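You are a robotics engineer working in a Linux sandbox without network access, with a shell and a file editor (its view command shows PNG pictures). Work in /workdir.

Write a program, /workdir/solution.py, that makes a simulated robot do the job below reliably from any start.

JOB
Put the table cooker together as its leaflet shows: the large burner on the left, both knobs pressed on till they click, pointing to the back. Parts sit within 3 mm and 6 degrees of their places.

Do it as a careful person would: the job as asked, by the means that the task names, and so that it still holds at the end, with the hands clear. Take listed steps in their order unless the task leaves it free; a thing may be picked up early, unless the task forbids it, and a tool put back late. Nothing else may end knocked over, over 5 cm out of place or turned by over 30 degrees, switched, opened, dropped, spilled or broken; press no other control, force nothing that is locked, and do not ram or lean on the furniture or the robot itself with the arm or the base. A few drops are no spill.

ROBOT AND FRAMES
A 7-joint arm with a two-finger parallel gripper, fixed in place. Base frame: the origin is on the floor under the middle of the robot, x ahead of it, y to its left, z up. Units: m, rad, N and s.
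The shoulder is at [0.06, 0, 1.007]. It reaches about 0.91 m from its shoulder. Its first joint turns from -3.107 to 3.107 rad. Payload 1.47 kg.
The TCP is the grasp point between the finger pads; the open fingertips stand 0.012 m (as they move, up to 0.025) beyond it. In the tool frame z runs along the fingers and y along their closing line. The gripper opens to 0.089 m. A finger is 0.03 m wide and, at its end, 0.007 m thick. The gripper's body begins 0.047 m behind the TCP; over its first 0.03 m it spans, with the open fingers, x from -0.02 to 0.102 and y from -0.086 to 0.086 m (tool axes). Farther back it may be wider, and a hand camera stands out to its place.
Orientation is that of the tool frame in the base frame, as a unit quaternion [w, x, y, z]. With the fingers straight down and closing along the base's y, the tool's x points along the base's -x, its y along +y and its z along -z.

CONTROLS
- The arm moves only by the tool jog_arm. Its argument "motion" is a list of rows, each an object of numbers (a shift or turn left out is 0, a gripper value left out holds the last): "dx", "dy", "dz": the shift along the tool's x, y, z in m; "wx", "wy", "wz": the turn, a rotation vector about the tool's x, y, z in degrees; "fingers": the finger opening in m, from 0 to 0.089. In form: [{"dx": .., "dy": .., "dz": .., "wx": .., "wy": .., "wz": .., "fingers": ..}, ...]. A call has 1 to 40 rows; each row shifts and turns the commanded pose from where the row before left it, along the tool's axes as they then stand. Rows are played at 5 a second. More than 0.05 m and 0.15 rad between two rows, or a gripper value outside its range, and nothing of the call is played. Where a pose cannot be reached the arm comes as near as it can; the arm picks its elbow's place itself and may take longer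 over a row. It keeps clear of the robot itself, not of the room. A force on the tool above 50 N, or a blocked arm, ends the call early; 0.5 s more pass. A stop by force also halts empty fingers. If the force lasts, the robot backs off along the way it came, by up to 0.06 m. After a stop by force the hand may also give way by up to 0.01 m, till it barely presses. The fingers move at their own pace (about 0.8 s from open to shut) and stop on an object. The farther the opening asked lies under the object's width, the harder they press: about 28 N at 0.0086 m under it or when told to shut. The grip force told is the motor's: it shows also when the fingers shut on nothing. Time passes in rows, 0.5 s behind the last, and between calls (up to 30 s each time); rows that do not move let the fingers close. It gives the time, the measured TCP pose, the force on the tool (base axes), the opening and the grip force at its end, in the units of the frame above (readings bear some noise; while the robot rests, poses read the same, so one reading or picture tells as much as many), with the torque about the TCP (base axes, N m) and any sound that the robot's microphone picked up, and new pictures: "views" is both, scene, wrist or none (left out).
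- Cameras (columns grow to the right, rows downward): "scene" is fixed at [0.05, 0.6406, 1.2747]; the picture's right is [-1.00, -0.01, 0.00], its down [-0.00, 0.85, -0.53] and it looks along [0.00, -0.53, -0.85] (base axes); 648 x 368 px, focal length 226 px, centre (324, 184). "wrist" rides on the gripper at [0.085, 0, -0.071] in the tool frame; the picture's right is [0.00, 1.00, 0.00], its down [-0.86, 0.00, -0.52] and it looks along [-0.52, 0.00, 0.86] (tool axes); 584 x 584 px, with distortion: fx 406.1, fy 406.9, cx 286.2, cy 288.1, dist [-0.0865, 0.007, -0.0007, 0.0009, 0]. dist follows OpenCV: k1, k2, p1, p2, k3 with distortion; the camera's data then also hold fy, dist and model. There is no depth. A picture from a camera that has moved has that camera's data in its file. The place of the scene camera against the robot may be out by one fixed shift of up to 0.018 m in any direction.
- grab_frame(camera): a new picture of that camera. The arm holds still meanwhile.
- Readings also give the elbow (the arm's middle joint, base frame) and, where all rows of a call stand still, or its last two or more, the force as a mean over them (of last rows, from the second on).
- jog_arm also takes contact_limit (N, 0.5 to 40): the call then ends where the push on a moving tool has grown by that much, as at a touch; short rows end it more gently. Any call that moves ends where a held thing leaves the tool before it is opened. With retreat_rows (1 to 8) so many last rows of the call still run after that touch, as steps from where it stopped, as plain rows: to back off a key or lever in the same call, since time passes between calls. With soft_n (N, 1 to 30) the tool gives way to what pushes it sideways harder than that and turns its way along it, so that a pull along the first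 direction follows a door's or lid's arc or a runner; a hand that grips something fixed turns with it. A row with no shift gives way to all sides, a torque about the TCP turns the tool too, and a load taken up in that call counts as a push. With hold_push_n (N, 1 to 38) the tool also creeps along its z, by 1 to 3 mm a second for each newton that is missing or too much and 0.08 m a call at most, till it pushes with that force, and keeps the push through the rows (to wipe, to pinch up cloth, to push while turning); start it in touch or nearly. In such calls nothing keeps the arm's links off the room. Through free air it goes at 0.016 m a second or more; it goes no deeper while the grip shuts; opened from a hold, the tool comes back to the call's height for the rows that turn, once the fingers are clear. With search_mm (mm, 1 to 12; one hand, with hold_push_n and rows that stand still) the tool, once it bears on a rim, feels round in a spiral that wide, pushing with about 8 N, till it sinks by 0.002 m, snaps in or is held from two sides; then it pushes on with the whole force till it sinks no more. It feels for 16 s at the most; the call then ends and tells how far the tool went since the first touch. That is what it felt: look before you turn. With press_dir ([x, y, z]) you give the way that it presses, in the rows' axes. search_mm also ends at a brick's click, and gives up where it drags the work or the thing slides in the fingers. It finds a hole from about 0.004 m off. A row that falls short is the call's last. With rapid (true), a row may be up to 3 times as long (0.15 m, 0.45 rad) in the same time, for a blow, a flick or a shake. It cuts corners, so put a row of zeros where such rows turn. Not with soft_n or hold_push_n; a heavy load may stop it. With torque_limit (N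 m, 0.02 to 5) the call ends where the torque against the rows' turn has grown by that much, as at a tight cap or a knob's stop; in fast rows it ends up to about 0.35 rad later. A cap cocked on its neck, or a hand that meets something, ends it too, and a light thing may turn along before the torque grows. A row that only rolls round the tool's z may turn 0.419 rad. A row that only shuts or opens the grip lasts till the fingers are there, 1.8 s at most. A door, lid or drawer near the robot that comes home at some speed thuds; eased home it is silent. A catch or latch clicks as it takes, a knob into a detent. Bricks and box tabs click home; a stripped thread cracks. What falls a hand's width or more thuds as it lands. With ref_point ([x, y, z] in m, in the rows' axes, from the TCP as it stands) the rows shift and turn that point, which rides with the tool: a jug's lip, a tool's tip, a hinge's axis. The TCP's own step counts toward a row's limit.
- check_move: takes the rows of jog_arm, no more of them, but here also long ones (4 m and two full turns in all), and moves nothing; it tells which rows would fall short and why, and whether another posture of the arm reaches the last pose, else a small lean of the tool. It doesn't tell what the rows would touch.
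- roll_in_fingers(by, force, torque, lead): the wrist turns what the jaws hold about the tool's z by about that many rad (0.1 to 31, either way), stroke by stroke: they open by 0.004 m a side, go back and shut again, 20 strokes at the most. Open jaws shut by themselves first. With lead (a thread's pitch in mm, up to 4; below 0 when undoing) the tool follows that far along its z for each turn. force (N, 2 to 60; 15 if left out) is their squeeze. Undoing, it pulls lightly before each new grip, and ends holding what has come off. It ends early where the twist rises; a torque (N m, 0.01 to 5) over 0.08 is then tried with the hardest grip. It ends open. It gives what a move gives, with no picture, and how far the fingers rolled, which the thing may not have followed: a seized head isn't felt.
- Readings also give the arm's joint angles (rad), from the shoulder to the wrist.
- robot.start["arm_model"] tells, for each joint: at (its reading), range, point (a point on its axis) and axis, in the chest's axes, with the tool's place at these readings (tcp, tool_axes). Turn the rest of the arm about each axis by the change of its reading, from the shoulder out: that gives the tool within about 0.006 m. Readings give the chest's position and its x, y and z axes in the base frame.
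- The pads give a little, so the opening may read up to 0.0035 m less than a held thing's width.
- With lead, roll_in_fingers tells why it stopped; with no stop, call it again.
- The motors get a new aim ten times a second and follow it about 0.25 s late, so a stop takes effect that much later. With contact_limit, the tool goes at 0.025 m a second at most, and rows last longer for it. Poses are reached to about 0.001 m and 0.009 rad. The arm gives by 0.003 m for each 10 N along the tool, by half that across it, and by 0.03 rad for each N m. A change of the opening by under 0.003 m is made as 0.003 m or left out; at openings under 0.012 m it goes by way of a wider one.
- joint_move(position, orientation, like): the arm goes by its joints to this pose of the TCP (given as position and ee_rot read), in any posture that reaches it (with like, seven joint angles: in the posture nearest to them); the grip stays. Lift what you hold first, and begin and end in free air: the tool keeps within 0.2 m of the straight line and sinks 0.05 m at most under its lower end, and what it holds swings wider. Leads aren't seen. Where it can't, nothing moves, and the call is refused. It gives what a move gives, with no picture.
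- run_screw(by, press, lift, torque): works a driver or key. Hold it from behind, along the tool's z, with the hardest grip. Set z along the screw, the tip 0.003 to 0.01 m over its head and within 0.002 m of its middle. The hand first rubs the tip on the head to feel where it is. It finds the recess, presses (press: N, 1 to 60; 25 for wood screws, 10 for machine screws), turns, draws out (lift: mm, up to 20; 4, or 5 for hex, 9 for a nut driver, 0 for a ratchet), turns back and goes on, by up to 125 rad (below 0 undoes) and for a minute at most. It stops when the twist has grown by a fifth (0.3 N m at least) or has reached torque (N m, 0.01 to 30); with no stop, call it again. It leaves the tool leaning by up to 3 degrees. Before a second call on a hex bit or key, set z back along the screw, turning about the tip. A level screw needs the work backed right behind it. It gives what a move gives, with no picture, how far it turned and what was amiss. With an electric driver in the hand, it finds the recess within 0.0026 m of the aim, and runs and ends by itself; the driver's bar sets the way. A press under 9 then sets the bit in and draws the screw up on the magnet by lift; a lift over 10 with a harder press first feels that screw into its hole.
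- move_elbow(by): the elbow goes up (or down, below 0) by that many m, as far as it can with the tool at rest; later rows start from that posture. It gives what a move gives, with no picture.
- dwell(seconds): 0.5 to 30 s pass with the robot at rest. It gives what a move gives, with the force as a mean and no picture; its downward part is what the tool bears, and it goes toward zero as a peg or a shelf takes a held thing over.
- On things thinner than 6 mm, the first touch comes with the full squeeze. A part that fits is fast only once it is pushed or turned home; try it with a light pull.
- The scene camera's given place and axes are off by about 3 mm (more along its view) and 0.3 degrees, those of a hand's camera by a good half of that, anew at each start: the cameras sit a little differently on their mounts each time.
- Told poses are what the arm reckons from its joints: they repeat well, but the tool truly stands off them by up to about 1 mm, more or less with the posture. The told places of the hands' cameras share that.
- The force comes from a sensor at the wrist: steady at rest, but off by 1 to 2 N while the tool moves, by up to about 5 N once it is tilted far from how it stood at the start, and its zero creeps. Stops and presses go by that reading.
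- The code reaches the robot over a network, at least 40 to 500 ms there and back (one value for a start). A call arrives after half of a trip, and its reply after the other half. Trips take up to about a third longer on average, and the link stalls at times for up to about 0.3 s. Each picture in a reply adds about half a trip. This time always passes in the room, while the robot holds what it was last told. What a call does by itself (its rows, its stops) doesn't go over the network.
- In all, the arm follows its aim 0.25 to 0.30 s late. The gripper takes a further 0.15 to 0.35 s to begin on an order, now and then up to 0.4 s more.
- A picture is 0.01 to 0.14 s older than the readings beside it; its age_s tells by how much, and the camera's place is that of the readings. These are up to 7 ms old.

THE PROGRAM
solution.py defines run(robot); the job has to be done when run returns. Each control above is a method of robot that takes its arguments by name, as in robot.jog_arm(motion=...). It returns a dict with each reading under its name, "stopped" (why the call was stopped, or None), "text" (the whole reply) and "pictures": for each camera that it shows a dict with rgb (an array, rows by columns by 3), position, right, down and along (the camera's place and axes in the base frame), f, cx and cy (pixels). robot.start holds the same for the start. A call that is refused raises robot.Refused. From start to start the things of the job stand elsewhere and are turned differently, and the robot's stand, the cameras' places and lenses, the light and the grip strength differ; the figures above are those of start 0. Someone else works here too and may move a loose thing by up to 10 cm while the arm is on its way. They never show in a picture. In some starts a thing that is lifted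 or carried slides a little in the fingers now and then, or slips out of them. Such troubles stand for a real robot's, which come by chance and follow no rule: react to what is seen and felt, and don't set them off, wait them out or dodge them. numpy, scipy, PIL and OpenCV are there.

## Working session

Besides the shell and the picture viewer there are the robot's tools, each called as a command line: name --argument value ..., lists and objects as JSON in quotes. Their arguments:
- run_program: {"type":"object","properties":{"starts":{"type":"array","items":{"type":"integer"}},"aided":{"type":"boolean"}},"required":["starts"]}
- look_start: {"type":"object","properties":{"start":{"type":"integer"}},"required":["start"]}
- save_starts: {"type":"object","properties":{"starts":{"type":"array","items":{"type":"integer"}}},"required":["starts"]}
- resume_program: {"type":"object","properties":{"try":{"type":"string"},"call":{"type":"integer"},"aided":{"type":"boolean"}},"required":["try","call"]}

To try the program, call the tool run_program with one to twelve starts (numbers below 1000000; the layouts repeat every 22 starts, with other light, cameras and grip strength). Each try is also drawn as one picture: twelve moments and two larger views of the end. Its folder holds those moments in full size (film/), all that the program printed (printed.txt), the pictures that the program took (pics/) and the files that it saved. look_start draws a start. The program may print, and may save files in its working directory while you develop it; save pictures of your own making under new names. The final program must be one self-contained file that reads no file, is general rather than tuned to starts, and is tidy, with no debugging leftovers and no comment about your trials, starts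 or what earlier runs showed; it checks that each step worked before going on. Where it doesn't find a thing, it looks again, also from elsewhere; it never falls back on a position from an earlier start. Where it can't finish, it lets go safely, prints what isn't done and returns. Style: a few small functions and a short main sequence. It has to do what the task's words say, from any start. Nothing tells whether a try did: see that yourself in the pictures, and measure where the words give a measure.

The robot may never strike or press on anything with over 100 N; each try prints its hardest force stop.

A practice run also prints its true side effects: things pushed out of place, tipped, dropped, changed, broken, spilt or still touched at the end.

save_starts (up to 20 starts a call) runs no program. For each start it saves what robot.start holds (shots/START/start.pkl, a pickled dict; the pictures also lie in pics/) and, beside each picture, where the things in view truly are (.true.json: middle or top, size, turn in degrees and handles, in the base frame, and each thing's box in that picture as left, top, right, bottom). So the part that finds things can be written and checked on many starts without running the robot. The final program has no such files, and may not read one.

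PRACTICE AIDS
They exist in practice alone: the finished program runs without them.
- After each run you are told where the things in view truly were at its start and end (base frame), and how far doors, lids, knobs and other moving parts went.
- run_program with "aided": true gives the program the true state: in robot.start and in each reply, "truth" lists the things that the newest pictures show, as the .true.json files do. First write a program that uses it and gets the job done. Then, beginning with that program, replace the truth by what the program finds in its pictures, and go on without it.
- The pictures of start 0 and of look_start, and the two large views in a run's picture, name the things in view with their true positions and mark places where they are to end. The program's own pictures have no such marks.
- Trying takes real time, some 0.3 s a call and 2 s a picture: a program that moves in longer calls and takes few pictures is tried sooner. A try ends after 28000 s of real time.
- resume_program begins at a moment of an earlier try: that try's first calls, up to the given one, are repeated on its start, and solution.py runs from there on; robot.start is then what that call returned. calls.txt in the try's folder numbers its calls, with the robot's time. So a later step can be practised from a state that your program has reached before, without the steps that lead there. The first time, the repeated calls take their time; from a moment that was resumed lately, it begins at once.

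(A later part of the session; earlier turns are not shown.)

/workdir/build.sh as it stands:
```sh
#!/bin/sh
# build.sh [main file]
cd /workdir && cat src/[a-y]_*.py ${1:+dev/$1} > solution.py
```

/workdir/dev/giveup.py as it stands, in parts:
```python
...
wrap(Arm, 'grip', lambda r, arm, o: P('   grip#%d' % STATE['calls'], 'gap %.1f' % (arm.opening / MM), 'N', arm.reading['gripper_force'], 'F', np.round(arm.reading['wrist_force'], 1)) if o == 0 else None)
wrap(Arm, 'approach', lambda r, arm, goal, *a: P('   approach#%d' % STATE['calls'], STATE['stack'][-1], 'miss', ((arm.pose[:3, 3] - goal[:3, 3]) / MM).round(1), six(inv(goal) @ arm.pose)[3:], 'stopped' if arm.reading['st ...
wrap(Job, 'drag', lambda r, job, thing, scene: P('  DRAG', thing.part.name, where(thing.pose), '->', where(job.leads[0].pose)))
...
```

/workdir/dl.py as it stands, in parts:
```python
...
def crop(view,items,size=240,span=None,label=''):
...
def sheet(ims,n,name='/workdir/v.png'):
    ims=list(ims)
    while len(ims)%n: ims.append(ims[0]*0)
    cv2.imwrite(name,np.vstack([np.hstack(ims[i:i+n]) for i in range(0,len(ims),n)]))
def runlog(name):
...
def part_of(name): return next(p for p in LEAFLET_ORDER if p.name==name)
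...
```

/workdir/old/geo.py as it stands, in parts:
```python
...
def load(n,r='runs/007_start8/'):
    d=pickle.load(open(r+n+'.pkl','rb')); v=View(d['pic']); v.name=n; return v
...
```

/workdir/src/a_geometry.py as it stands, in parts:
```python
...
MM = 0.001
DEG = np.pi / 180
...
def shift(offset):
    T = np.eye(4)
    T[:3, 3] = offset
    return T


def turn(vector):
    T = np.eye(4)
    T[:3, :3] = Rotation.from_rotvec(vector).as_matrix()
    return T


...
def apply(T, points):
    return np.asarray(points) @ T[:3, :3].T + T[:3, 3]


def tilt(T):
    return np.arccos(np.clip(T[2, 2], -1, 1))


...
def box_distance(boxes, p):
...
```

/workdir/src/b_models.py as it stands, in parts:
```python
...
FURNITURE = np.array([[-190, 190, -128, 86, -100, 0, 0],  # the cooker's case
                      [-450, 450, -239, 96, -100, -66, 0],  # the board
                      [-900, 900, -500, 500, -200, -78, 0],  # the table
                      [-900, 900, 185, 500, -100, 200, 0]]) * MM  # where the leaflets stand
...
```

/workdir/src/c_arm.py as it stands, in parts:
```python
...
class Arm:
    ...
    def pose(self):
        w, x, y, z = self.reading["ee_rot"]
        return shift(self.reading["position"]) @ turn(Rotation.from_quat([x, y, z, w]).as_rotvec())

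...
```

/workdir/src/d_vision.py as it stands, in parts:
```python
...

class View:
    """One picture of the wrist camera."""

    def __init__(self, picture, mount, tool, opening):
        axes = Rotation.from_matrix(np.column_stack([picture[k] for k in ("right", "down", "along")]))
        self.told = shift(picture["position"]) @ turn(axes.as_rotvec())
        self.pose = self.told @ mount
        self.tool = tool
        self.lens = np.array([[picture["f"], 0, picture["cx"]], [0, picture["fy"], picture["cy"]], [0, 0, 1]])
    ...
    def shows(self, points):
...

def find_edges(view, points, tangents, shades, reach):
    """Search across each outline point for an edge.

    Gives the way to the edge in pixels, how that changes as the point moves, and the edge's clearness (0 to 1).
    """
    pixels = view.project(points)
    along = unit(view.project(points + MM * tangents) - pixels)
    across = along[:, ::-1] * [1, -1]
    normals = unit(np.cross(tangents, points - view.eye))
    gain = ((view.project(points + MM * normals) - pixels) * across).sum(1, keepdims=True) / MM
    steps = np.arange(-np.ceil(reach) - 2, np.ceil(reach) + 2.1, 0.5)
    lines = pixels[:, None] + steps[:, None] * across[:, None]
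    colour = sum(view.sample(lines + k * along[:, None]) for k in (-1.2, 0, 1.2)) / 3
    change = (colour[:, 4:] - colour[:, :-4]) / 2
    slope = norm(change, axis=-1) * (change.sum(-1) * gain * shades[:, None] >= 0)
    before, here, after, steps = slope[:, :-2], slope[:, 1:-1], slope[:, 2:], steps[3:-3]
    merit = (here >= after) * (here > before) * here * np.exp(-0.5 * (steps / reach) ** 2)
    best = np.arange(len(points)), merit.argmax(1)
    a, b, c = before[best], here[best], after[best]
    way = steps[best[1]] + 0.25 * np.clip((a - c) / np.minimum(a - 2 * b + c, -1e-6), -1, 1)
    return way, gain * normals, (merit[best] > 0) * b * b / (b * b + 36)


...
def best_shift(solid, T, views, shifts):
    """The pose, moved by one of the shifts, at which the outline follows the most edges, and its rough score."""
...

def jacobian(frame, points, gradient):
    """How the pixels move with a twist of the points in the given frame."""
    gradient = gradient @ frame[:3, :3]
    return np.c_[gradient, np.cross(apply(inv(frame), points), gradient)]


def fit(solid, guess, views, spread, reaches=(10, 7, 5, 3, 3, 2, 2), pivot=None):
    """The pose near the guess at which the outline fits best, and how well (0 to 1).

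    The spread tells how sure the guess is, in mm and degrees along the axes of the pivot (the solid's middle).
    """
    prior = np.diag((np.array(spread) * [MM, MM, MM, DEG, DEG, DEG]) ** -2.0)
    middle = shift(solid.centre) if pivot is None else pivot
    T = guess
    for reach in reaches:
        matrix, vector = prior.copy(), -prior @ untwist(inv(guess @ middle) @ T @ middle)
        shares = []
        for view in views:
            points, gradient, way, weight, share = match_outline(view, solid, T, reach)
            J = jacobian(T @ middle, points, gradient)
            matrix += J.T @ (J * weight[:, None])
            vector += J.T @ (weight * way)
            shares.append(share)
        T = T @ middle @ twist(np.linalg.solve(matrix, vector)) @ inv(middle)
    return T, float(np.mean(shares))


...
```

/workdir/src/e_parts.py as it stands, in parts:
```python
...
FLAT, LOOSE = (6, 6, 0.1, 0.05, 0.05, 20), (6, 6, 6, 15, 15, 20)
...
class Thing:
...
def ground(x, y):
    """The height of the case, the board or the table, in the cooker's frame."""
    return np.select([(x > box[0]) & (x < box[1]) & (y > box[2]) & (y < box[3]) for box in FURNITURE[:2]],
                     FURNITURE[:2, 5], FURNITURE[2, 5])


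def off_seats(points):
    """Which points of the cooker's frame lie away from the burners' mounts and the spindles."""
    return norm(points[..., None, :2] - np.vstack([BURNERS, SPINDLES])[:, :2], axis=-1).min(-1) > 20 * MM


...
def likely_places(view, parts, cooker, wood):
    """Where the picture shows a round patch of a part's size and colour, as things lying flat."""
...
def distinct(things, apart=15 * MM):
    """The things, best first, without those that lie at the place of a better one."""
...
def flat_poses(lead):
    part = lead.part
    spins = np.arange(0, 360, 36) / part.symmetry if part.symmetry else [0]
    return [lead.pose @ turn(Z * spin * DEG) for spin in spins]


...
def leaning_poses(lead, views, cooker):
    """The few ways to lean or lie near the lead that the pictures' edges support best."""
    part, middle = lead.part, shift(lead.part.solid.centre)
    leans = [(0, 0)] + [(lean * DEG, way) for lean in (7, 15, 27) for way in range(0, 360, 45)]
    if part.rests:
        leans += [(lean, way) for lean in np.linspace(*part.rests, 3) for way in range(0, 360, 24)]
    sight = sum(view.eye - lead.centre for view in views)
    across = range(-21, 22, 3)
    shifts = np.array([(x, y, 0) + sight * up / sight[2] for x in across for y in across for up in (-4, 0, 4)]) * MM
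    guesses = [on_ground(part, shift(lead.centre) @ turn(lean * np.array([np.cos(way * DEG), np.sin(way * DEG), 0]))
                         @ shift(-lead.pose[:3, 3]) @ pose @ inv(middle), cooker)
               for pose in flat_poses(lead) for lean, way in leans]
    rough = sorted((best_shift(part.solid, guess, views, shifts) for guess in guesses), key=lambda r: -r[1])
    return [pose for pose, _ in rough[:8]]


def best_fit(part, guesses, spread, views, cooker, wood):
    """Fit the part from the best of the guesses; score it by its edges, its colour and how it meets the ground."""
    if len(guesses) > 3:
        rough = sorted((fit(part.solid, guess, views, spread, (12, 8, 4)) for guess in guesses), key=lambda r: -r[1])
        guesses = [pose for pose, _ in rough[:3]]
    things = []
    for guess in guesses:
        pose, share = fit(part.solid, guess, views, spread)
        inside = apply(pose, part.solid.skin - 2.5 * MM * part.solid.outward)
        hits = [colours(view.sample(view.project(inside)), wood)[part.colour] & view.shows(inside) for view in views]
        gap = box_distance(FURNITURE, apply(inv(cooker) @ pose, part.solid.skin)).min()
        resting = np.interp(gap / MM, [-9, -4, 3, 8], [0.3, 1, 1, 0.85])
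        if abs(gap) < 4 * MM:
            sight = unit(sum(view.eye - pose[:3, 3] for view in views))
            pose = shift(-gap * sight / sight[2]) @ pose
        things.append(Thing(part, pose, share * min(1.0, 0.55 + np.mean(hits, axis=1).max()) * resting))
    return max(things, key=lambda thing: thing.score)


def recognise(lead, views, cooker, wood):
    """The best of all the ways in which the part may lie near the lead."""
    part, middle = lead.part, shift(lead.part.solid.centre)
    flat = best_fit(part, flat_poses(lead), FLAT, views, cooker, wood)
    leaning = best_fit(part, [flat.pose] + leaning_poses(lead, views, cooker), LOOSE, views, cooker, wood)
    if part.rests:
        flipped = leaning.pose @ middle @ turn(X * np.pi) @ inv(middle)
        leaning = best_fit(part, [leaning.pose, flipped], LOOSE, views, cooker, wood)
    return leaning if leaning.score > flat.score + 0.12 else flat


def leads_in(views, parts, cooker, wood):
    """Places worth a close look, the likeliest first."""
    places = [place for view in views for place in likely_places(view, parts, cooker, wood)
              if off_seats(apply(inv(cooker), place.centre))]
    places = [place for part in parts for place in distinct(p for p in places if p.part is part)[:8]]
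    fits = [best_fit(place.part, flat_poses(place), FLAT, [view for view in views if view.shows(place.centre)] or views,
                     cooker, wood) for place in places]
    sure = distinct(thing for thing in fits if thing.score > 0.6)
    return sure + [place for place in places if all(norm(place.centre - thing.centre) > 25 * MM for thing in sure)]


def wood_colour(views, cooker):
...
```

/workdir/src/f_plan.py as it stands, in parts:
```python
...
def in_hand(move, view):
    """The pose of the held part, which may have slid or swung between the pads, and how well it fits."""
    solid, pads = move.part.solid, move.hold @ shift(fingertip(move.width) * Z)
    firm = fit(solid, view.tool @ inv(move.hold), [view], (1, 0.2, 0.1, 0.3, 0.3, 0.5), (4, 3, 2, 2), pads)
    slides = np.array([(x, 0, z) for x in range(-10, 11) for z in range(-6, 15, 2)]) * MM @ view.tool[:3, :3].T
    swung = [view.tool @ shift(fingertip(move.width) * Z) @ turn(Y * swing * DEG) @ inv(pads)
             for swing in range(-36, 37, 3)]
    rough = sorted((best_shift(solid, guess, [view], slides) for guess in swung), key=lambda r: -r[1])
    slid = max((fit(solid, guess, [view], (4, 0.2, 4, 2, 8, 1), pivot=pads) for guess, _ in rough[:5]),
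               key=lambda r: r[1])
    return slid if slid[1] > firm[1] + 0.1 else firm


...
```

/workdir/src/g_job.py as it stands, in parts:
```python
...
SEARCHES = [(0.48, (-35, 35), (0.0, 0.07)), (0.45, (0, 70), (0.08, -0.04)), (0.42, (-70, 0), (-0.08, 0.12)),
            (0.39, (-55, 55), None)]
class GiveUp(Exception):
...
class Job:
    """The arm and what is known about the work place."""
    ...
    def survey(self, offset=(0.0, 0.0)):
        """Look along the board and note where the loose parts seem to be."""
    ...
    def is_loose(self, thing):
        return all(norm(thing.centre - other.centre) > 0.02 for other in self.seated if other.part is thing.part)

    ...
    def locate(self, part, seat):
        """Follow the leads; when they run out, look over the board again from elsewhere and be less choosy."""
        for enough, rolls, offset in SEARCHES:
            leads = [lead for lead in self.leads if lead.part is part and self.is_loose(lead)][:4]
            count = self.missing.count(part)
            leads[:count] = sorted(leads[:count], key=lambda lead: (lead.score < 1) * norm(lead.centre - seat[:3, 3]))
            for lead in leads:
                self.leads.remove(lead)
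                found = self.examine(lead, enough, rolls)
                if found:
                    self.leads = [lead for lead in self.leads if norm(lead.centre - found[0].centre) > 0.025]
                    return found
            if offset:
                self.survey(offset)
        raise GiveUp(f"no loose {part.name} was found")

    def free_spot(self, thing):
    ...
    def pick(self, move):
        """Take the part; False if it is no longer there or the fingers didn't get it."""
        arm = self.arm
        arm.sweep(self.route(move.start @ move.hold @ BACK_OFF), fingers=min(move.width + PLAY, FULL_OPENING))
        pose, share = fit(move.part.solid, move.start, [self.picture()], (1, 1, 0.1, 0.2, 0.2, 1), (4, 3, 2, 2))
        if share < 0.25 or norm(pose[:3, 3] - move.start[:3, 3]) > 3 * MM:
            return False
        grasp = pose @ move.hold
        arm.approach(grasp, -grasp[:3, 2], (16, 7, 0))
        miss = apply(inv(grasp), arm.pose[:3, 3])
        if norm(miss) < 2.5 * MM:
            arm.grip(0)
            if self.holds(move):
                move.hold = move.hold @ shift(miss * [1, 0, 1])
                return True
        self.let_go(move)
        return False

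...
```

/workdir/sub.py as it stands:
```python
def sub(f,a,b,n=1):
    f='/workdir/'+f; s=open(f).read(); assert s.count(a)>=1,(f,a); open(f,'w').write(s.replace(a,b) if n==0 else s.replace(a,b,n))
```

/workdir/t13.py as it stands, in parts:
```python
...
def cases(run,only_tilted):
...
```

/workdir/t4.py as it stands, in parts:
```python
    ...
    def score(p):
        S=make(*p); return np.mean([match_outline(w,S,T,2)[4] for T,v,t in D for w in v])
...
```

```bash
cd /workdir && export OMP_NUM_THREADS=1 OPENBLAS_NUM_THREADS=1 && mkdir -p var && python - <<'E'
import re
e=open('src/e_parts.py').read(); d=open('src/d_vision.py').read()
def fn(s,name): return re.search(r'def %s\(.*?\n\n\n'%name,s,re.S)[0]
bf=fn(e,'best_fit'); fe=fn(d,'find_edges')
B=fe.replace('* here * np.exp','* np.sqrt(here) * np.exp'); assert B!=fe
open('var/B.py','w').write(B)
C=bf.replace('''        pose, share = fit(part.solid, guess, views, spread)
''','''        pose, share = max(fit(part.solid, guess, views, spread), fit(part.solid, guess, views, spread, (4, 3, 3, 2, 2)), key=lambda r: r[1])
''').replace('''spread, (12, 8, 4)) for guess in guesses)''','''spread, reaches) for guess in guesses for reaches in ((12,8,4),(5,4,4)))''');assert C!=bf
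open('var/C.py','w').write(C)
D=bf.replace('''        pose, share = fit(part.solid, guess, views, spread)
''','''        pose, share = fit(part.solid, guess, views, spread, (5,4,3,3,2,2) if spread is LOOSE else (10, 7, 5, 3, 3, 2, 2))
''').replace('(12, 8, 4)','(6,5,4) if spread is LOOSE else (12,8,4)')
open('var/D.py','w').write(D)
E
for v in B C D; do python t31.py var/$v.py "c['tilt']>36 and 'base' in c['name']" 4; done
```

```text
015_start242 133 large burner base 38 !0.57/T141/e3 0.55/T37/e1 0.55/T37/e1 !0.58/T141/e3
017_start275 130 small burner base 124 !0.50/T57/e4 !0.49/T57/e4 !0.49/T57/e4 !0.50/T57/e4
016_start319 166 small burner base 55 0.45/T55/e0 0.45/T55/e0 0.45/T55/e0 0.45/T55/e0
var/B.py n 208 right 0.971 right&>.48 0.952 wrong&>.48 0.029 mean score 0.622 time 0.96
015_start242 133 large burner base 38 !0.56/T141/e3 !0.55/T142/e3 !0.55/T141/e3 !0.55/T142/e3
016_start319 166 small burner base 55 0.45/T55/e0 0.45/T55/e0 0.45/T55/e0 0.45/T55/e0
var/C.py n 208 right 0.981 right&>.48 0.962 wrong&>.48 0.019 mean score 0.626 time 1.28
015_start242 133 large burner base 38 !0.55/T142/e3 !0.55/T142/e3 !0.55/T142/e3 !0.55/T142/e3
016_start319 166 small burner base 55 !0.41/T125/e3 0.45/T55/e0 0.45/T55/e0 0.45/T55/e0
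var/D.py n 208 right 0.976 right&>.48 0.962 wrong&>.48 0.019 mean score 0.624 time 0.99
```

```bash
cd /workdir && export OMP_NUM_THREADS=1 OPENBLAS_NUM_THREADS=1 && cat > t32.py <<'E'
import dl
from dl import *
exec(open('var/C.py').read(),dl.__dict__)
ims=[]
for c in pickle.load(open('/tmp/cases.pkl','rb')):
    if (c['run'],c['n']) not in (('015_start242',133),('017_start275',130)): continue
    vs=[]
    for d in c['views']:
        v=View.__new__(View); v.__dict__.update(d); v.rgb=v.rgb.astype(np.float32); vs.append(v)
    part=part_of(c['name']); C=c['C']; x,y,_=apply(inv(C),c['centre'])
    th=dl.recognise(Thing(part,C@shift([x,y,ground(x,y)])),vs,C,c['wood']); m=shift(part.solid.centre)
    for g,r in ((th.pose,(2,2)),(th.pose,(10,7,5,3,3,2,2)),(th.pose@m@turn(X*np.pi)@inv(m),(10,7,5,3,3,2,2))):
        p,s=fit(part.solid,g,vs,LOOSE,r)
        gap = box_distance(FURNITURE, apply(inv(C) @ p, part.solid.skin)).min()
        print(c['n'],r,round(s,2),round(tilt(p)/DEG),((apply(p,[0,0,.0205])-c['centre'])/MM).round(1),'gap',gap/MM)
        ims+=[crop(v,[(part.solid,p)],300,label=f'{s:.2f} T{tilt(p)/DEG:.0f}') for v in vs]
sheet(ims,6)
E
python t32.py
```

```text
133 (2, 2) 0.52 142 [ 1.8  1.6 -2.6] gap -2.1765506921321705
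133 (10, 7, 5, 3, 3, 2, 2) 0.55 142 [ 1.8  1.6 -3. ] gap -2.503273397996358
133 (10, 7, 5, 3, 3, 2, 2) 0.54 37 [ 0.9 -0.5 -0.4] gap -0.7028077160250723
130 (2, 2) 0.7 124 [ 0.1  0.5 -0.2] gap -0.8976798880963449
130 (10, 7, 5, 3, 3, 2, 2) 0.7 123 [ 0.1  0.5 -0.3] gap -0.8923273393132009
130 (10, 7, 5, 3, 3, 2, 2) 0.48 57 [ 0.3 -2.5  1.5] gap -1.1003006920008163
```

View /workdir/v.png

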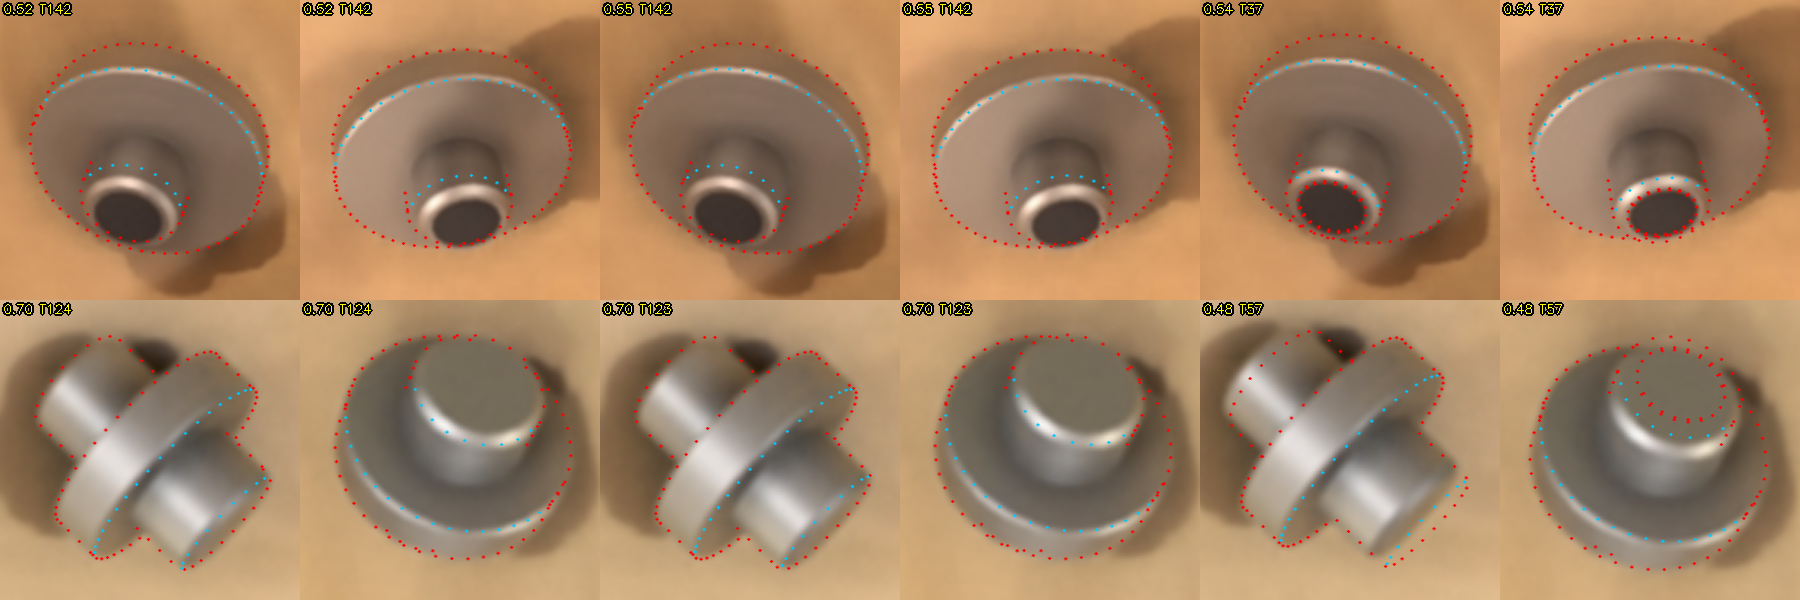

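```bash
cd /workdir && export OMP_NUM_THREADS=1 OPENBLAS_NUM_THREADS=1 && cp src/e_parts.py var/base_e.py && python t31.py - "c['tilt']<=36 or 'knob' in c['name']" 2 && python - <<'E'
from sub import sub
f='src/e_parts.py'
sub(f,'''        rough = sorted((fit(part.solid, guess, views, spread, (12, 8, 4)) for guess in guesses), key=lambda r: -r[1])
''','''        rough = best_first(fit(part.solid, guess, views, spread, reaches)
                           for guess in guesses for reaches in ((12, 8, 4), (5, 4, 4)))
''')
sub(f,'''        pose, share = fit(part.solid, guess, views, spread)
''','''        pose, share = best_first(fit(part.solid, guess, views, spread, reaches) for reaches in (WIDE, NARROW))[0]
''')
sub(f,'''    rough = sorted((best_shift(part.solid, guess, views, shifts) for guess in guesses), key=lambda r: -r[1])
''','''    rough = best_first(best_shift(part.solid, guess, views, shifts) for guess in guesses)
''')
sub(f,'''def recognise(lead, views, cooker, wood):
    """The best of all the ways in which the part may lie near the lead."""
    part, middle = lead.part, shift(lead.part.solid.centre)
''','''def right_end_up(thing, views, cooker, wood):
    """A tipped part has much the same outline either way up; its mark tells the ends apart."""
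    part, middle = thing.part, shift(thing.part.solid.centre)
    poses = thing.pose, thing.pose @ middle @ turn(X * np.pi) @ inv(middle)
    ways = [best_fit(part, [pose], LOOSE, views, cooker, wood) for pose in poses]
    return max(ways, key=lambda way: way.score + 0.2 * fit(part.solid.mark, way.pose, views, [0.5] * 6, (2, 2))[1])


def recognise(lead, views, cooker, wood):
    """The best of all the ways in which the part may lie near the lead."""
    part = lead.part
''')
sub(f,'''        flipped = leaning.pose @ middle @ turn(X * np.pi) @ inv(middle)
        leaning = best_fit(part, [leaning.pose, flipped], LOOSE, views, cooker, wood)
''','''        leaning = right_end_up(leaning, views, cooker, wood)
''')
f='src/d_vision.py'
sub(f,'reaches=(10, 7, 5, 3, 3, 2, 2)','reaches=WIDE')
sub(f,'''class View:''','''WIDE, NARROW = (10, 7, 5, 3, 3, 2, 2), (4, 3, 3, 2, 2)  # how far edges are sought in each round of a fit, in pixels


class View:''')
sub(f,'''def jacobian(''','''def best_first(fits):
    return sorted(fits, key=lambda pose_and_score: -pose_and_score[1])


def jacobian(''')
f='src/f_plan.py'
sub(f,'''    rough = sorted((best_shift(solid, guess, [view], slides) for guess in swung), key=lambda r: -r[1])
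    slid = max((fit(solid, guess, [view], (4, 0.2, 4, 2, 8, 1), pivot=pads) for guess, _ in rough[:5]),
               key=lambda r: r[1])
''','''    rough = best_first(best_shift(solid, guess, [view], slides) for guess in swung)
    slid = best_first(fit(solid, guess, [view], (4, 0.2, 4, 2, 8, 1), WIDE, pads) for guess, _ in rough[:5])[0]
''')
sub(f,'(4, 3, 2, 2), pads','NARROW, pads')
sub('src/g_job.py','0.2, 1), (4, 3, 2, 2))','0.2, 1), NARROW)')
E
python t31.py - "c['tilt']>36 and 'base' in c['name']" 4;  python t31.py - "c['tilt']<=36 or 'knob' in c['name']" 2; cat t18.py | head -30
```

```text
015_start246 625 gas knob 122 !0.57/T139/e3 !0.57/T139/e3
- n 134 right 0.985 right&>.48 0.985 wrong&>.48 0.015 mean score 0.822 time 2.45
016_start319 166 small burner base 55 0.45/T55/e0 0.45/T55/e0 0.45/T55/e0 0.45/T55/e0
- n 208 right 1.000 right&>.48 0.981 wrong&>.48 0.000 mean score 0.625 time 1.25
- n 134 right 1.000 right&>.48 1.000 wrong&>.48 0.000 mean score 0.827 time 2.96
# wrong-kind scores
from t13 import *
def work(run):
    out=[]
    for L,vs,t,n in cases(run,False):
        C=L['cooker']; x,y,_=apply(inv(C),np.array(t['centre']))
        for part in LEAFLET_ORDER:
            if part.name==t['name'] or part is SUPPORT or t['name']=='pan support' or (part.colour!=part_of(t['name']).colour): continue
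            th=recognise(Thing(part,C@shift([x,y,ground(x,y)])),vs,C,L['wood'])
            out.append((round(th.score,2),part.name,'at',t['name'],t['tilt'],'as',round(tilt(th.pose)/DEG),run[9:],n))
    return out
if __name__=='__main__':
    r=sorted((o for out in mp.Pool(2).map(work,['011_start%d'%s for s in (0,11,21,3,18,1)],1) for o in out),reverse=True)
    for l in r[:14]: print(*l)
```

```bash
cd /workdir && export OMP_NUM_THREADS=1 OPENBLAS_NUM_THREADS=1 && cat > t33.py <<'E'
# rank of the true lead among a survey's leads, for tilted parts
from dl import *
import multiprocessing as mp
def work(run):
    L=runlog(run); C=L['cooker']; wood=L['wood']; out=[]
    pics=[l for l in L['log'] if l['kind']=='pic' and 'survey' in l['stack']]
    for k in range(0,len(pics)-3,4):
        views=[L['views'][p['n']] for p in pics[k:k+4]]
        T={(t['name'],tuple(t['centre'])):t for p in pics[k:k+4] for t in p['truth'] or []}
        for t in T.values():
            if t['name'][-3:] not in('ase','nob') or t.get('tilt',0)<20 or not .7<t['centre'][2]<.81: continue
            part=part_of(t['name'])
            places=[p for v in views for p in likely_places(v,[part],C,wood) if off_seats(apply(inv(C),p.centre))]
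            places=distinct(places)[:12]
            fits=[best_fit(part,flat_poses(p),FLAT,[v for v in views if v.shows(p.centre)] or views,C,wood) for p in places]
            ok=np.array([norm((p.centre-t['centre'])[:2])<.03 for p in places]); a=np.array([p.score for p in places]); b=np.array([f.score for f in fits])
            rk=lambda s: int(np.argmax(ok[np.argsort(-s)])) if ok.any() else -1
            out.append(f"{run} {pics[k]['n']} {t['name']} {t['tilt']} n={len(places)} colour {rk(a)} fit {rk(b)} sum {rk(a+b)} a+3b {rk(a+3*b)}")
    return out
runs=sorted(f.split('/')[-2] for f in glob.glob('/workdir/runs/01[1-7]*/log.pkl'))
for o in mp.Pool(2).map(work,runs,1):
    for l in o: print(l)
E
python t33.py; sed -i "s/\['011_start%d'%s for s in (0,11,21,3,18,1)\]/['017_start%d'%s for s in (266,275,276,284)]/" t18.py; python t18.py | head -8
```

```text
014_start222 21 small burner base 125 n=12 colour 2 fit 0 sum 0 a+3b 0
014_start222 21 gas knob 30 n=12 colour 0 fit 1 sum 1 a+3b 1
014_start231 17 small burner base 125 n=12 colour 1 fit 0 sum 0 a+3b 0
014_start231 17 gas knob 28 n=12 colour 0 fit 1 sum 1 a+3b 1
014_start237 21 gas knob 27 n=12 colour 0 fit 2 sum 1 a+3b 1
015_start242 191 small burner base 90 n=12 colour 6 fit 0 sum 4 a+3b 3
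015_start242 211 small burner base 90 n=12 colour 5 fit 1 sum 3 a+3b 3
015_start242 235 small burner base 90 n=12 colour 5 fit 2 sum 3 a+3b 3
015_start242 404 small burner base 90 n=12 colour 7 fit 0 sum 4 a+3b 2
015_start242 420 small burner base 90 n=12 colour 4 fit 1 sum 3 a+3b 3
015_start242 430 small burner base 90 n=12 colour 5 fit 2 sum 3 a+3b 3
015_start248 287 small burner base 125 n=12 colour 2 fit 0 sum 0 a+3b 0
015_start252 273 small burner base 53 n=12 colour 2 fit 0 sum 0 a+3b 0
015_start262 184 small burner base 125 n=12 colour 2 fit 0 sum 0 a+3b 0
017_start266 21 small burner base 125 n=12 colour 2 fit 0 sum 0 a+3b 0
017_start266 21 gas knob 30 n=12 colour 0 fit 1 sum 1 a+3b 1
017_start275 17 small burner base 125 n=12 colour 1 fit 0 sum 0 a+3b 0
017_start275 17 gas knob 28 n=12 colour 0 fit 1 sum 1 a+3b 1
017_start275 146 small burner base 124 n=12 colour 6 fit 1 sum 3 a+3b 2
017_start275 146 gas knob 28 n=12 colour 0 fit 1 sum 1 a+3b 1
017_start275 170 small burner base 124 n=12 colour 4 fit 0 sum 3 a+3b 3
017_start275 170 gas knob 28 n=12 colour 0 fit 2 sum 1 a+3b 1
0.55 knob bezel at small burner base 0 as 7 276 110
0.52 knob bezel at small burner base 0 as 6 276 97
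0.44 small burner cap at gas knob 28 as 31 275 436
0.43 knob bezel at small burner base 0 as 25 284 91
0.41 knob bezel at drip dish 13 as 9 266 51
0.41 knob bezel at drip dish 0 as 0 266 29
0.4 knob bezel at drip dish 0 as 0 275 25
0.36 small burner base at large burner base 0 as 0 276 73
```

```bash
cd /workdir && export OMP_NUM_THREADS=1 OPENBLAS_NUM_THREADS=1 && sed "s/not in('ase','nob') or t.get('tilt',0)<20/not in('ish','ing','cap','ort','zel') or t.get('tilt',0)<5/" t33.py > t34.py && timeout 560 python t34.py > t34.txt; wc -l t34.txt; grep -v -E "colour [01] fit [01] " t34.txt | head -40
```

```text
135 t34.txt
013_start8 19 large burner cap 23 n=12 colour 0 fit 8 sum 0 a+3b 1
013_start8 19 small burner cap 22 n=12 colour 0 fit 4 sum 0 a+3b 2
014_start222 21 drip dish 13 n=12 colour 0 fit 6 sum 1 a+3b 1
014_start228 17 large burner cap 23 n=12 colour 0 fit 6 sum 0 a+3b 1
014_start228 17 small burner cap 22 n=12 colour 0 fit 4 sum 0 a+3b 3
014_start231 17 knob bezel 23 n=12 colour 1 fit 5 sum 2 a+3b 2
014_start236 17 large burner cap 22 n=12 colour 0 fit 9 sum 0 a+3b 2
014_start237 21 drip dish 15 n=12 colour 0 fit 5 sum 1 a+3b 1
015_start242 420 pan support 172 n=0 colour -1 fit -1 sum -1 a+3b -1
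015_start243 17 drip dish 13 n=12 colour 0 fit 5 sum 1 a+3b 1
015_start243 17 small burner cap 24 n=12 colour 0 fit 9 sum 0 a+3b 5
015_start245 21 small burner cap 30 n=12 colour 0 fit 10 sum 1 a+3b 5
015_start245 113 small burner cap 30 n=12 colour 0 fit 3 sum 3 a+3b 4
015_start245 137 drip dish 67 n=12 colour 5 fit 10 sum 8 a+3b 10
015_start245 137 small flame ring 25 n=3 colour 0 fit 2 sum 0 a+3b 0
015_start245 137 small burner cap 30 n=12 colour 0 fit 7 sum 0 a+3b 2
015_start245 165 small burner cap 30 n=12 colour 0 fit 2 sum 0 a+3b 0
015_start246 21 small burner cap 25 n=12 colour 0 fit 8 sum 0 a+3b 3
015_start248 101 drip dish 63 n=12 colour 1 fit 10 sum 4 a+3b 9
015_start248 129 drip dish 63 n=12 colour 6 fit 11 sum 11 a+3b 11
015_start248 153 drip dish 63 n=12 colour 7 fit 10 sum 10 a+3b 10
015_start252 21 drip dish 13 n=12 colour 1 fit 5 sum 1 a+3b 1
015_start252 21 drip dish 15 n=12 colour 0 fit 6 sum 0 a+3b 0
015_start252 115 drip dish 67 n=12 colour 7 fit 11 sum 10 a+3b 10
015_start252 141 drip dish 67 n=12 colour 2 fit 0 sum 5 a+3b 2
015_start254 21 drip dish 10 n=12 colour 0 fit 3 sum 1 a+3b 1
015_start254 21 small burner cap 22 n=12 colour 0 fit 2 sum 0 a+3b 0
015_start254 444 pan support 172 n=0 colour -1 fit -1 sum -1 a+3b -1
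015_start254 556 pan support 172 n=1 colour -1 fit -1 sum -1 a+3b -1
015_start257 21 small burner cap 33 n=12 colour 0 fit 8 sum 2 a+3b 4
015_start257 89 drip dish 60 n=12 colour 0 fit 7 sum 0 a+3b 3
015_start257 115 drip dish 60 n=12 colour 2 fit 11 sum 4 a+3b 11
015_start257 115 small burner cap 33 n=12 colour 0 fit 9 sum 1 a+3b 5
015_start257 141 drip dish 60 n=12 colour 2 fit 9 sum 3 a+3b 8
015_start260 91 drip dish 58 n=12 colour 0 fit 7 sum 0 a+3b 0
015_start260 115 drip dish 58 n=12 colour 3 fit 11 sum 3 a+3b 7
015_start260 139 drip dish 58 n=12 colour 1 fit 7 sum 4 a+3b 7
015_start260 565 drip dish 57 n=12 colour 0 fit 8 sum 2 a+3b 5
015_start260 589 drip dish 57 n=12 colour 3 fit 9 sum 7 a+3b 8
015_start262 17 drip dish 11 n=12 colour 0 fit 2 sum 1 a+3b 1
```

```bash
cd /workdir && export OMP_NUM_THREADS=1 OPENBLAS_NUM_THREADS=1 && python - <<'E'
from sub import sub
f='src/e_parts.py'
sub(f,'''    sure = distinct(thing for thing in fits if thing.score > 0.6)
    return sure + [place for place in places if all(norm(place.centre - thing.centre) > 25 * MM for thing in sure)]
''','''    sure = distinct(thing for thing in fits if thing.score > 0.6)
    ranked = best_first((place, place.score + thing.score) for place, thing in zip(places, fits))
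    return sure + [place for place, _ in ranked if all(norm(place.centre - thing.centre) > 25 * MM for thing in sure)]
''')
sub('src/d_vision.py','''def best_first(fits):
    return sorted(fits, key=lambda pose_and_score: -pose_and_score[1])''','''def best_first(pairs):
    """Pairs of a candidate and its score, sorted by the score."""
    return sorted(pairs, key=lambda pair: -pair[1])''')
f='src/g_job.py'
sub(f,'''        for enough, rolls, offset in SEARCHES:
''','''        suspects = [lead for lead in self.leads if lead.part is part and lead.score == 1]
        for enough, rolls, offset in SEARCHES:
''')
sub(f,'self.is_loose(lead)][:4]','self.is_loose(lead)][:6]')
sub(f,'''                self.survey(offset)
''','''                self.survey(offset)
                self.leads = suspects + self.leads
''')
sub('dev/trace.py',"STATE['calls'], STATE['stack'][-1], 'miss'","STATE['calls'], STATE['stack'][-1:], 'miss'")
E
cat dev/trace.py > dev/giveup.py; cat >> dev/giveup.py <<'E'
# give up early while holding a part
_ins = Job.insert
def insert(self, move):
    if len(self.seated) == 2 * (int(self.cooker[0, 3] * 100) % 2): raise GiveUp('of a test')
    return _ins(self, move)
Job.insert = insert
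E
./build.sh giveup.py; timeout 550 python t13.py 014 a | tail -8
```

```text
BAD start226 137 small flame ring tilt 4/0 err [-0.1  0.5  1.8] score 0.68 0.7s
BAD start228 194 small flame ring tilt 4/0 err [0.1 0.8 1.3] score 0.66 0.8s
BAD start229 143 small flame ring tilt 4/0 err [0.2 0.6 1.2] score 0.74 0.7s
BAD start233 137 small flame ring tilt 4/0 err [-1.3 -0.   1.2] score 0.63 0.7s
180 cases 4 bad
```

run_program --starts '[286,287,291]' --aided true

```text
start 286: the program ran to its end; ended at 105 s after 43 calls; force stops 0; side effects: none; picture: runs/018_start286/film.png
truly, at the start (base frame, m): drip dish middle [0.155, 0.685, 0.758], turned 86.0 degrees; large burner base middle [0.326, 0.633, 0.773], turned 131.0 degrees; large flame ring middle [0.58, 0.128, 0.757], turned -50.0 degrees; large burner cap middle [0.523, 0.205, 0.758], turned -50.0 degrees; pan support middle [0.389, 0.781, 0.775], turned 126.0 degrees; knob bezel middle [0.356, 0.408, 0.756], turned -50.0 degrees; drip dish middle [0.706, 0.0, 0.758], turned 90.0 degrees; small burner base middle [0.685, 0.149, 0.773], turned 77.0 degrees; small flame ring middle [0.219, 0.518, 0.757], turned 61.0 degrees; small burner cap middle [0.307, 0.467, 0.758], turned -50.0 degrees; pan support middle [0.82, 0.232, 0.781], turned -36.0 degrees; knob bezel middle [0.474, 0.264, 0.756], turned -50.0 degrees; gas knob middle [0.395, 0.361, 0.765], turned -85.0 degrees; gas knob middle [0.435, 0.311, 0.765], turned -15.0 degrees; table cooker body middle [0.558, 0.454, 0.793], turned -50.0 degrees; cooker parts board middle [0.512, 0.415, 0.746], turned -50.0 degrees
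truly, at the end (base frame, m): drip dish middle [0.504, 0.536, 0.824], turned 42.0 degrees; large burner base middle [0.326, 0.633, 0.773], turned 131.0 degrees; large flame ring middle [0.58, 0.128, 0.757], turned -50.0 degrees; large burner cap middle [0.523, 0.205, 0.758], turned -50.0 degrees; pan support middle [0.389, 0.781, 0.775], turned 126.0 degrees; knob bezel middle [0.356, 0.408, 0.756], turned -50.0 degrees; small flame ring middle [0.219, 0.518, 0.757], turned 61.0 degrees; small burner cap middle [0.307, 0.467, 0.758], turned -50.0 degrees; pan support middle [0.82, 0.232, 0.781], turned -36.0 degrees; knob bezel middle [0.474, 0.264, 0.756], turned -50.0 degrees; gas knob middle [0.395, 0.361, 0.765], turned -85.0 degrees; gas knob middle [0.435, 0.311, 0.765], turned -15.0 degrees; table cooker body middle [0.558, 0.454, 0.793], turned -50.0 degrees; cooker parts board middle [0.512, 0.415, 0.746], turned -50.0 degrees; grinder leaflet middle [0.653, 0.824, 0.873], turned -50.0 degrees; table cooker leaflet middle [0.948, 0.449, 0.873], turned -49.0 degrees
Stopped because of a test. Not fitted: drip dish, drip dish, large burner base, small burner base, large flame ring, small flame ring, large burner cap, small burner cap, pan support, pan support, knob bezel, knob bezel, gas knob, gas knob.
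END seated 0 fails  drags 0 searches 0

start 287: the program ran to its end; ended at 105 s after 39 calls; force stops 0; side effects: none; picture: runs/018_start287/film.png
truly, at the start (base frame, m): drip dish middle [0.151, 0.576, 0.758], turned 64.0 degrees; large burner base middle [0.289, 0.474, 0.773], turned -51.0 degrees; large flame ring middle [0.544, 0.021, 0.757], turned -149.0 degrees; large burner cap middle [0.519, 0.1, 0.758], turned -54.0 degrees; pan support middle [0.303, 0.665, 0.781], turned 149.0 degrees; knob bezel middle [0.315, 0.352, 0.756], turned -149.0 degrees; drip dish middle [0.694, -0.13, 0.757], turned 173.0 degrees; small burner base middle [0.61, 0.071, 0.773], turned -106.0 degrees; small flame ring middle [0.193, 0.377, 0.752], turned -116.0 degrees; small burner cap middle [0.254, 0.308, 0.754], turned 101.0 degrees; pan support middle [0.821, 0.062, 0.781], turned 62.0 degrees; knob bezel middle [0.453, 0.146, 0.756], turned -51.0 degrees; gas knob middle [0.374, 0.243, 0.765], turned -86.0 degrees; gas knob middle [0.415, 0.193, 0.765], turned -16.0 degrees; table cooker body middle [0.539, 0.335, 0.793], turned -51.0 degrees; cooker parts board middle [0.492, 0.297, 0.746], turned -51.0 degrees
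truly, at the end (base frame, m): drip dish middle [0.486, 0.417, 0.824], turned 32.0 degrees; large burner base middle [0.289, 0.474, 0.773], turned -51.0 degrees; large flame ring middle [0.544, 0.021, 0.757], turned -149.0 degrees; large burner cap middle [0.519, 0.1, 0.758], turned -54.0 degrees; pan support middle [0.303, 0.665, 0.781], turned 149.0 degrees; knob bezel middle [0.315, 0.352, 0.756], turned -149.0 degrees; drip dish middle [0.694, -0.13, 0.757], turned 173.0 degrees; small burner base middle [0.61, 0.071, 0.773], turned -106.0 degrees; small flame ring middle [0.193, 0.377, 0.752], turned -116.0 degrees; small burner cap middle [0.254, 0.308, 0.754], turned 101.0 degrees; pan support middle [0.821, 0.062, 0.781], turned 62.0 degrees; knob bezel middle [0.453, 0.146, 0.756], turned -51.0 degrees; gas knob middle [0.374, 0.243, 0.765], turned -86.0 degrees; gas knob middle [0.415, 0.193, 0.765], turned -16.0 degrees; table cooker body middle [0.539, 0.335, 0.793], turned -51.0 degrees; cooker parts board middle [0.492, 0.297, 0.746], turned -51.0 degrees
Stopped because of a test. Not fitted: drip dish, drip dish, large burner base, small burner base, large flame ring, small flame ring, large burner cap, small burner cap, pan support, pan support, knob bezel, knob bezel, gas knob, gas knob.
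END seated 0 fails  drags 0 searches 0

start 291: the program ran to its end; ended at 175 s after 85 calls; force stops 0; side effects: none; picture: runs/018_start291/film.png
truly, at the start (base frame, m): drip dish middle [0.396, 0.464, 0.758], turned -120.0 degrees; large burner base middle [0.6, 0.322, 0.773], turned 118.0 degrees; large flame ring middle [0.477, -0.217, 0.757], turned -85.0 degrees; large burner cap middle [0.474, -0.122, 0.758], turned -85.0 degrees; pan support middle [0.61, 0.496, 0.775], turned -159.0 degrees; knob bezel middle [0.451, 0.14, 0.756], turned -85.0 degrees; drip dish middle [0.539, -0.36, 0.758], turned 6.0 degrees; small burner base middle [0.562, -0.264, 0.773], turned 77.0 degrees; small flame ring middle [0.401, 0.31, 0.757], turned -147.0 degrees; small burner cap middle [0.45, 0.235, 0.758], turned 61.0 degrees; pan support middle [0.685, -0.249, 0.781], turned 100.0 degrees; knob bezel middle [0.467, -0.045, 0.756], turned -85.0 degrees; gas knob middle [0.457, 0.08, 0.765], turned -120.0 degrees; gas knob middle [0.462, 0.016, 0.765], turned -50.0 degrees; table cooker body middle [0.644, 0.064, 0.793], turned -85.0 degrees; cooker parts board middle [0.584, 0.058, 0.746], turned -85.0 degrees
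truly, at the end (base frame, m): drip dish middle [0.647, 0.16, 0.824], turned -162.0 degrees; large burner base middle [0.648, 0.162, 0.84], turned 112.0 degrees; large flame ring middle [0.477, -0.217, 0.757], turned -85.0 degrees; large burner cap middle [0.474, -0.122, 0.758], turned -85.0 degrees; pan support middle [0.61, 0.496, 0.775], turned -159.0 degrees; knob bezel middle [0.451, 0.14, 0.756], turned -85.0 degrees; drip dish middle [0.664, -0.032, 0.824], turned 36.0 degrees; small burner base middle [0.562, -0.264, 0.773], turned 77.0 degrees; small flame ring middle [0.401, 0.31, 0.757], turned -147.0 degrees; small burner cap middle [0.45, 0.235, 0.758], turned 61.0 degrees; pan support middle [0.685, -0.249, 0.781], turned 100.0 degrees; knob bezel middle [0.467, -0.045, 0.756], turned -85.0 degrees; gas knob middle [0.457, 0.08, 0.765], turned -120.0 degrees; gas knob middle [0.462, 0.016, 0.765], turned -50.0 degrees; table cooker body middle [0.644, 0.064, 0.793], turned -85.0 degrees; cooker parts board middle [0.584, 0.058, 0.746], turned -85.0 degrees
Stopped because of a test. Not fitted: large burner base, small burner base, large flame ring, small flame ring, large burner cap, small burner cap, pan support, pan support, knob bezel, knob bezel, gas knob, gas knob.
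END seated 2 fails  drags 0 searches 0
```

```bash
cd /workdir && ./build.sh && awk 'length>120{print FILENAME": "FNR": "length}' solution.py; grep -n -i -E "truth|pickle|open\(|print|trace|trial|start [0-9]" solution.py; wc -l solution.py; python -c "import solution"; cp solution.py old/final_019.py
```

```text
1190:            print(f"The {part.name} slipped out of the fingers; looking for it.")
1230:        print(f"Stopped because {reason}. Not fitted: {', '.join(part.name for part in job.missing)}.")
1231 solution.py
```

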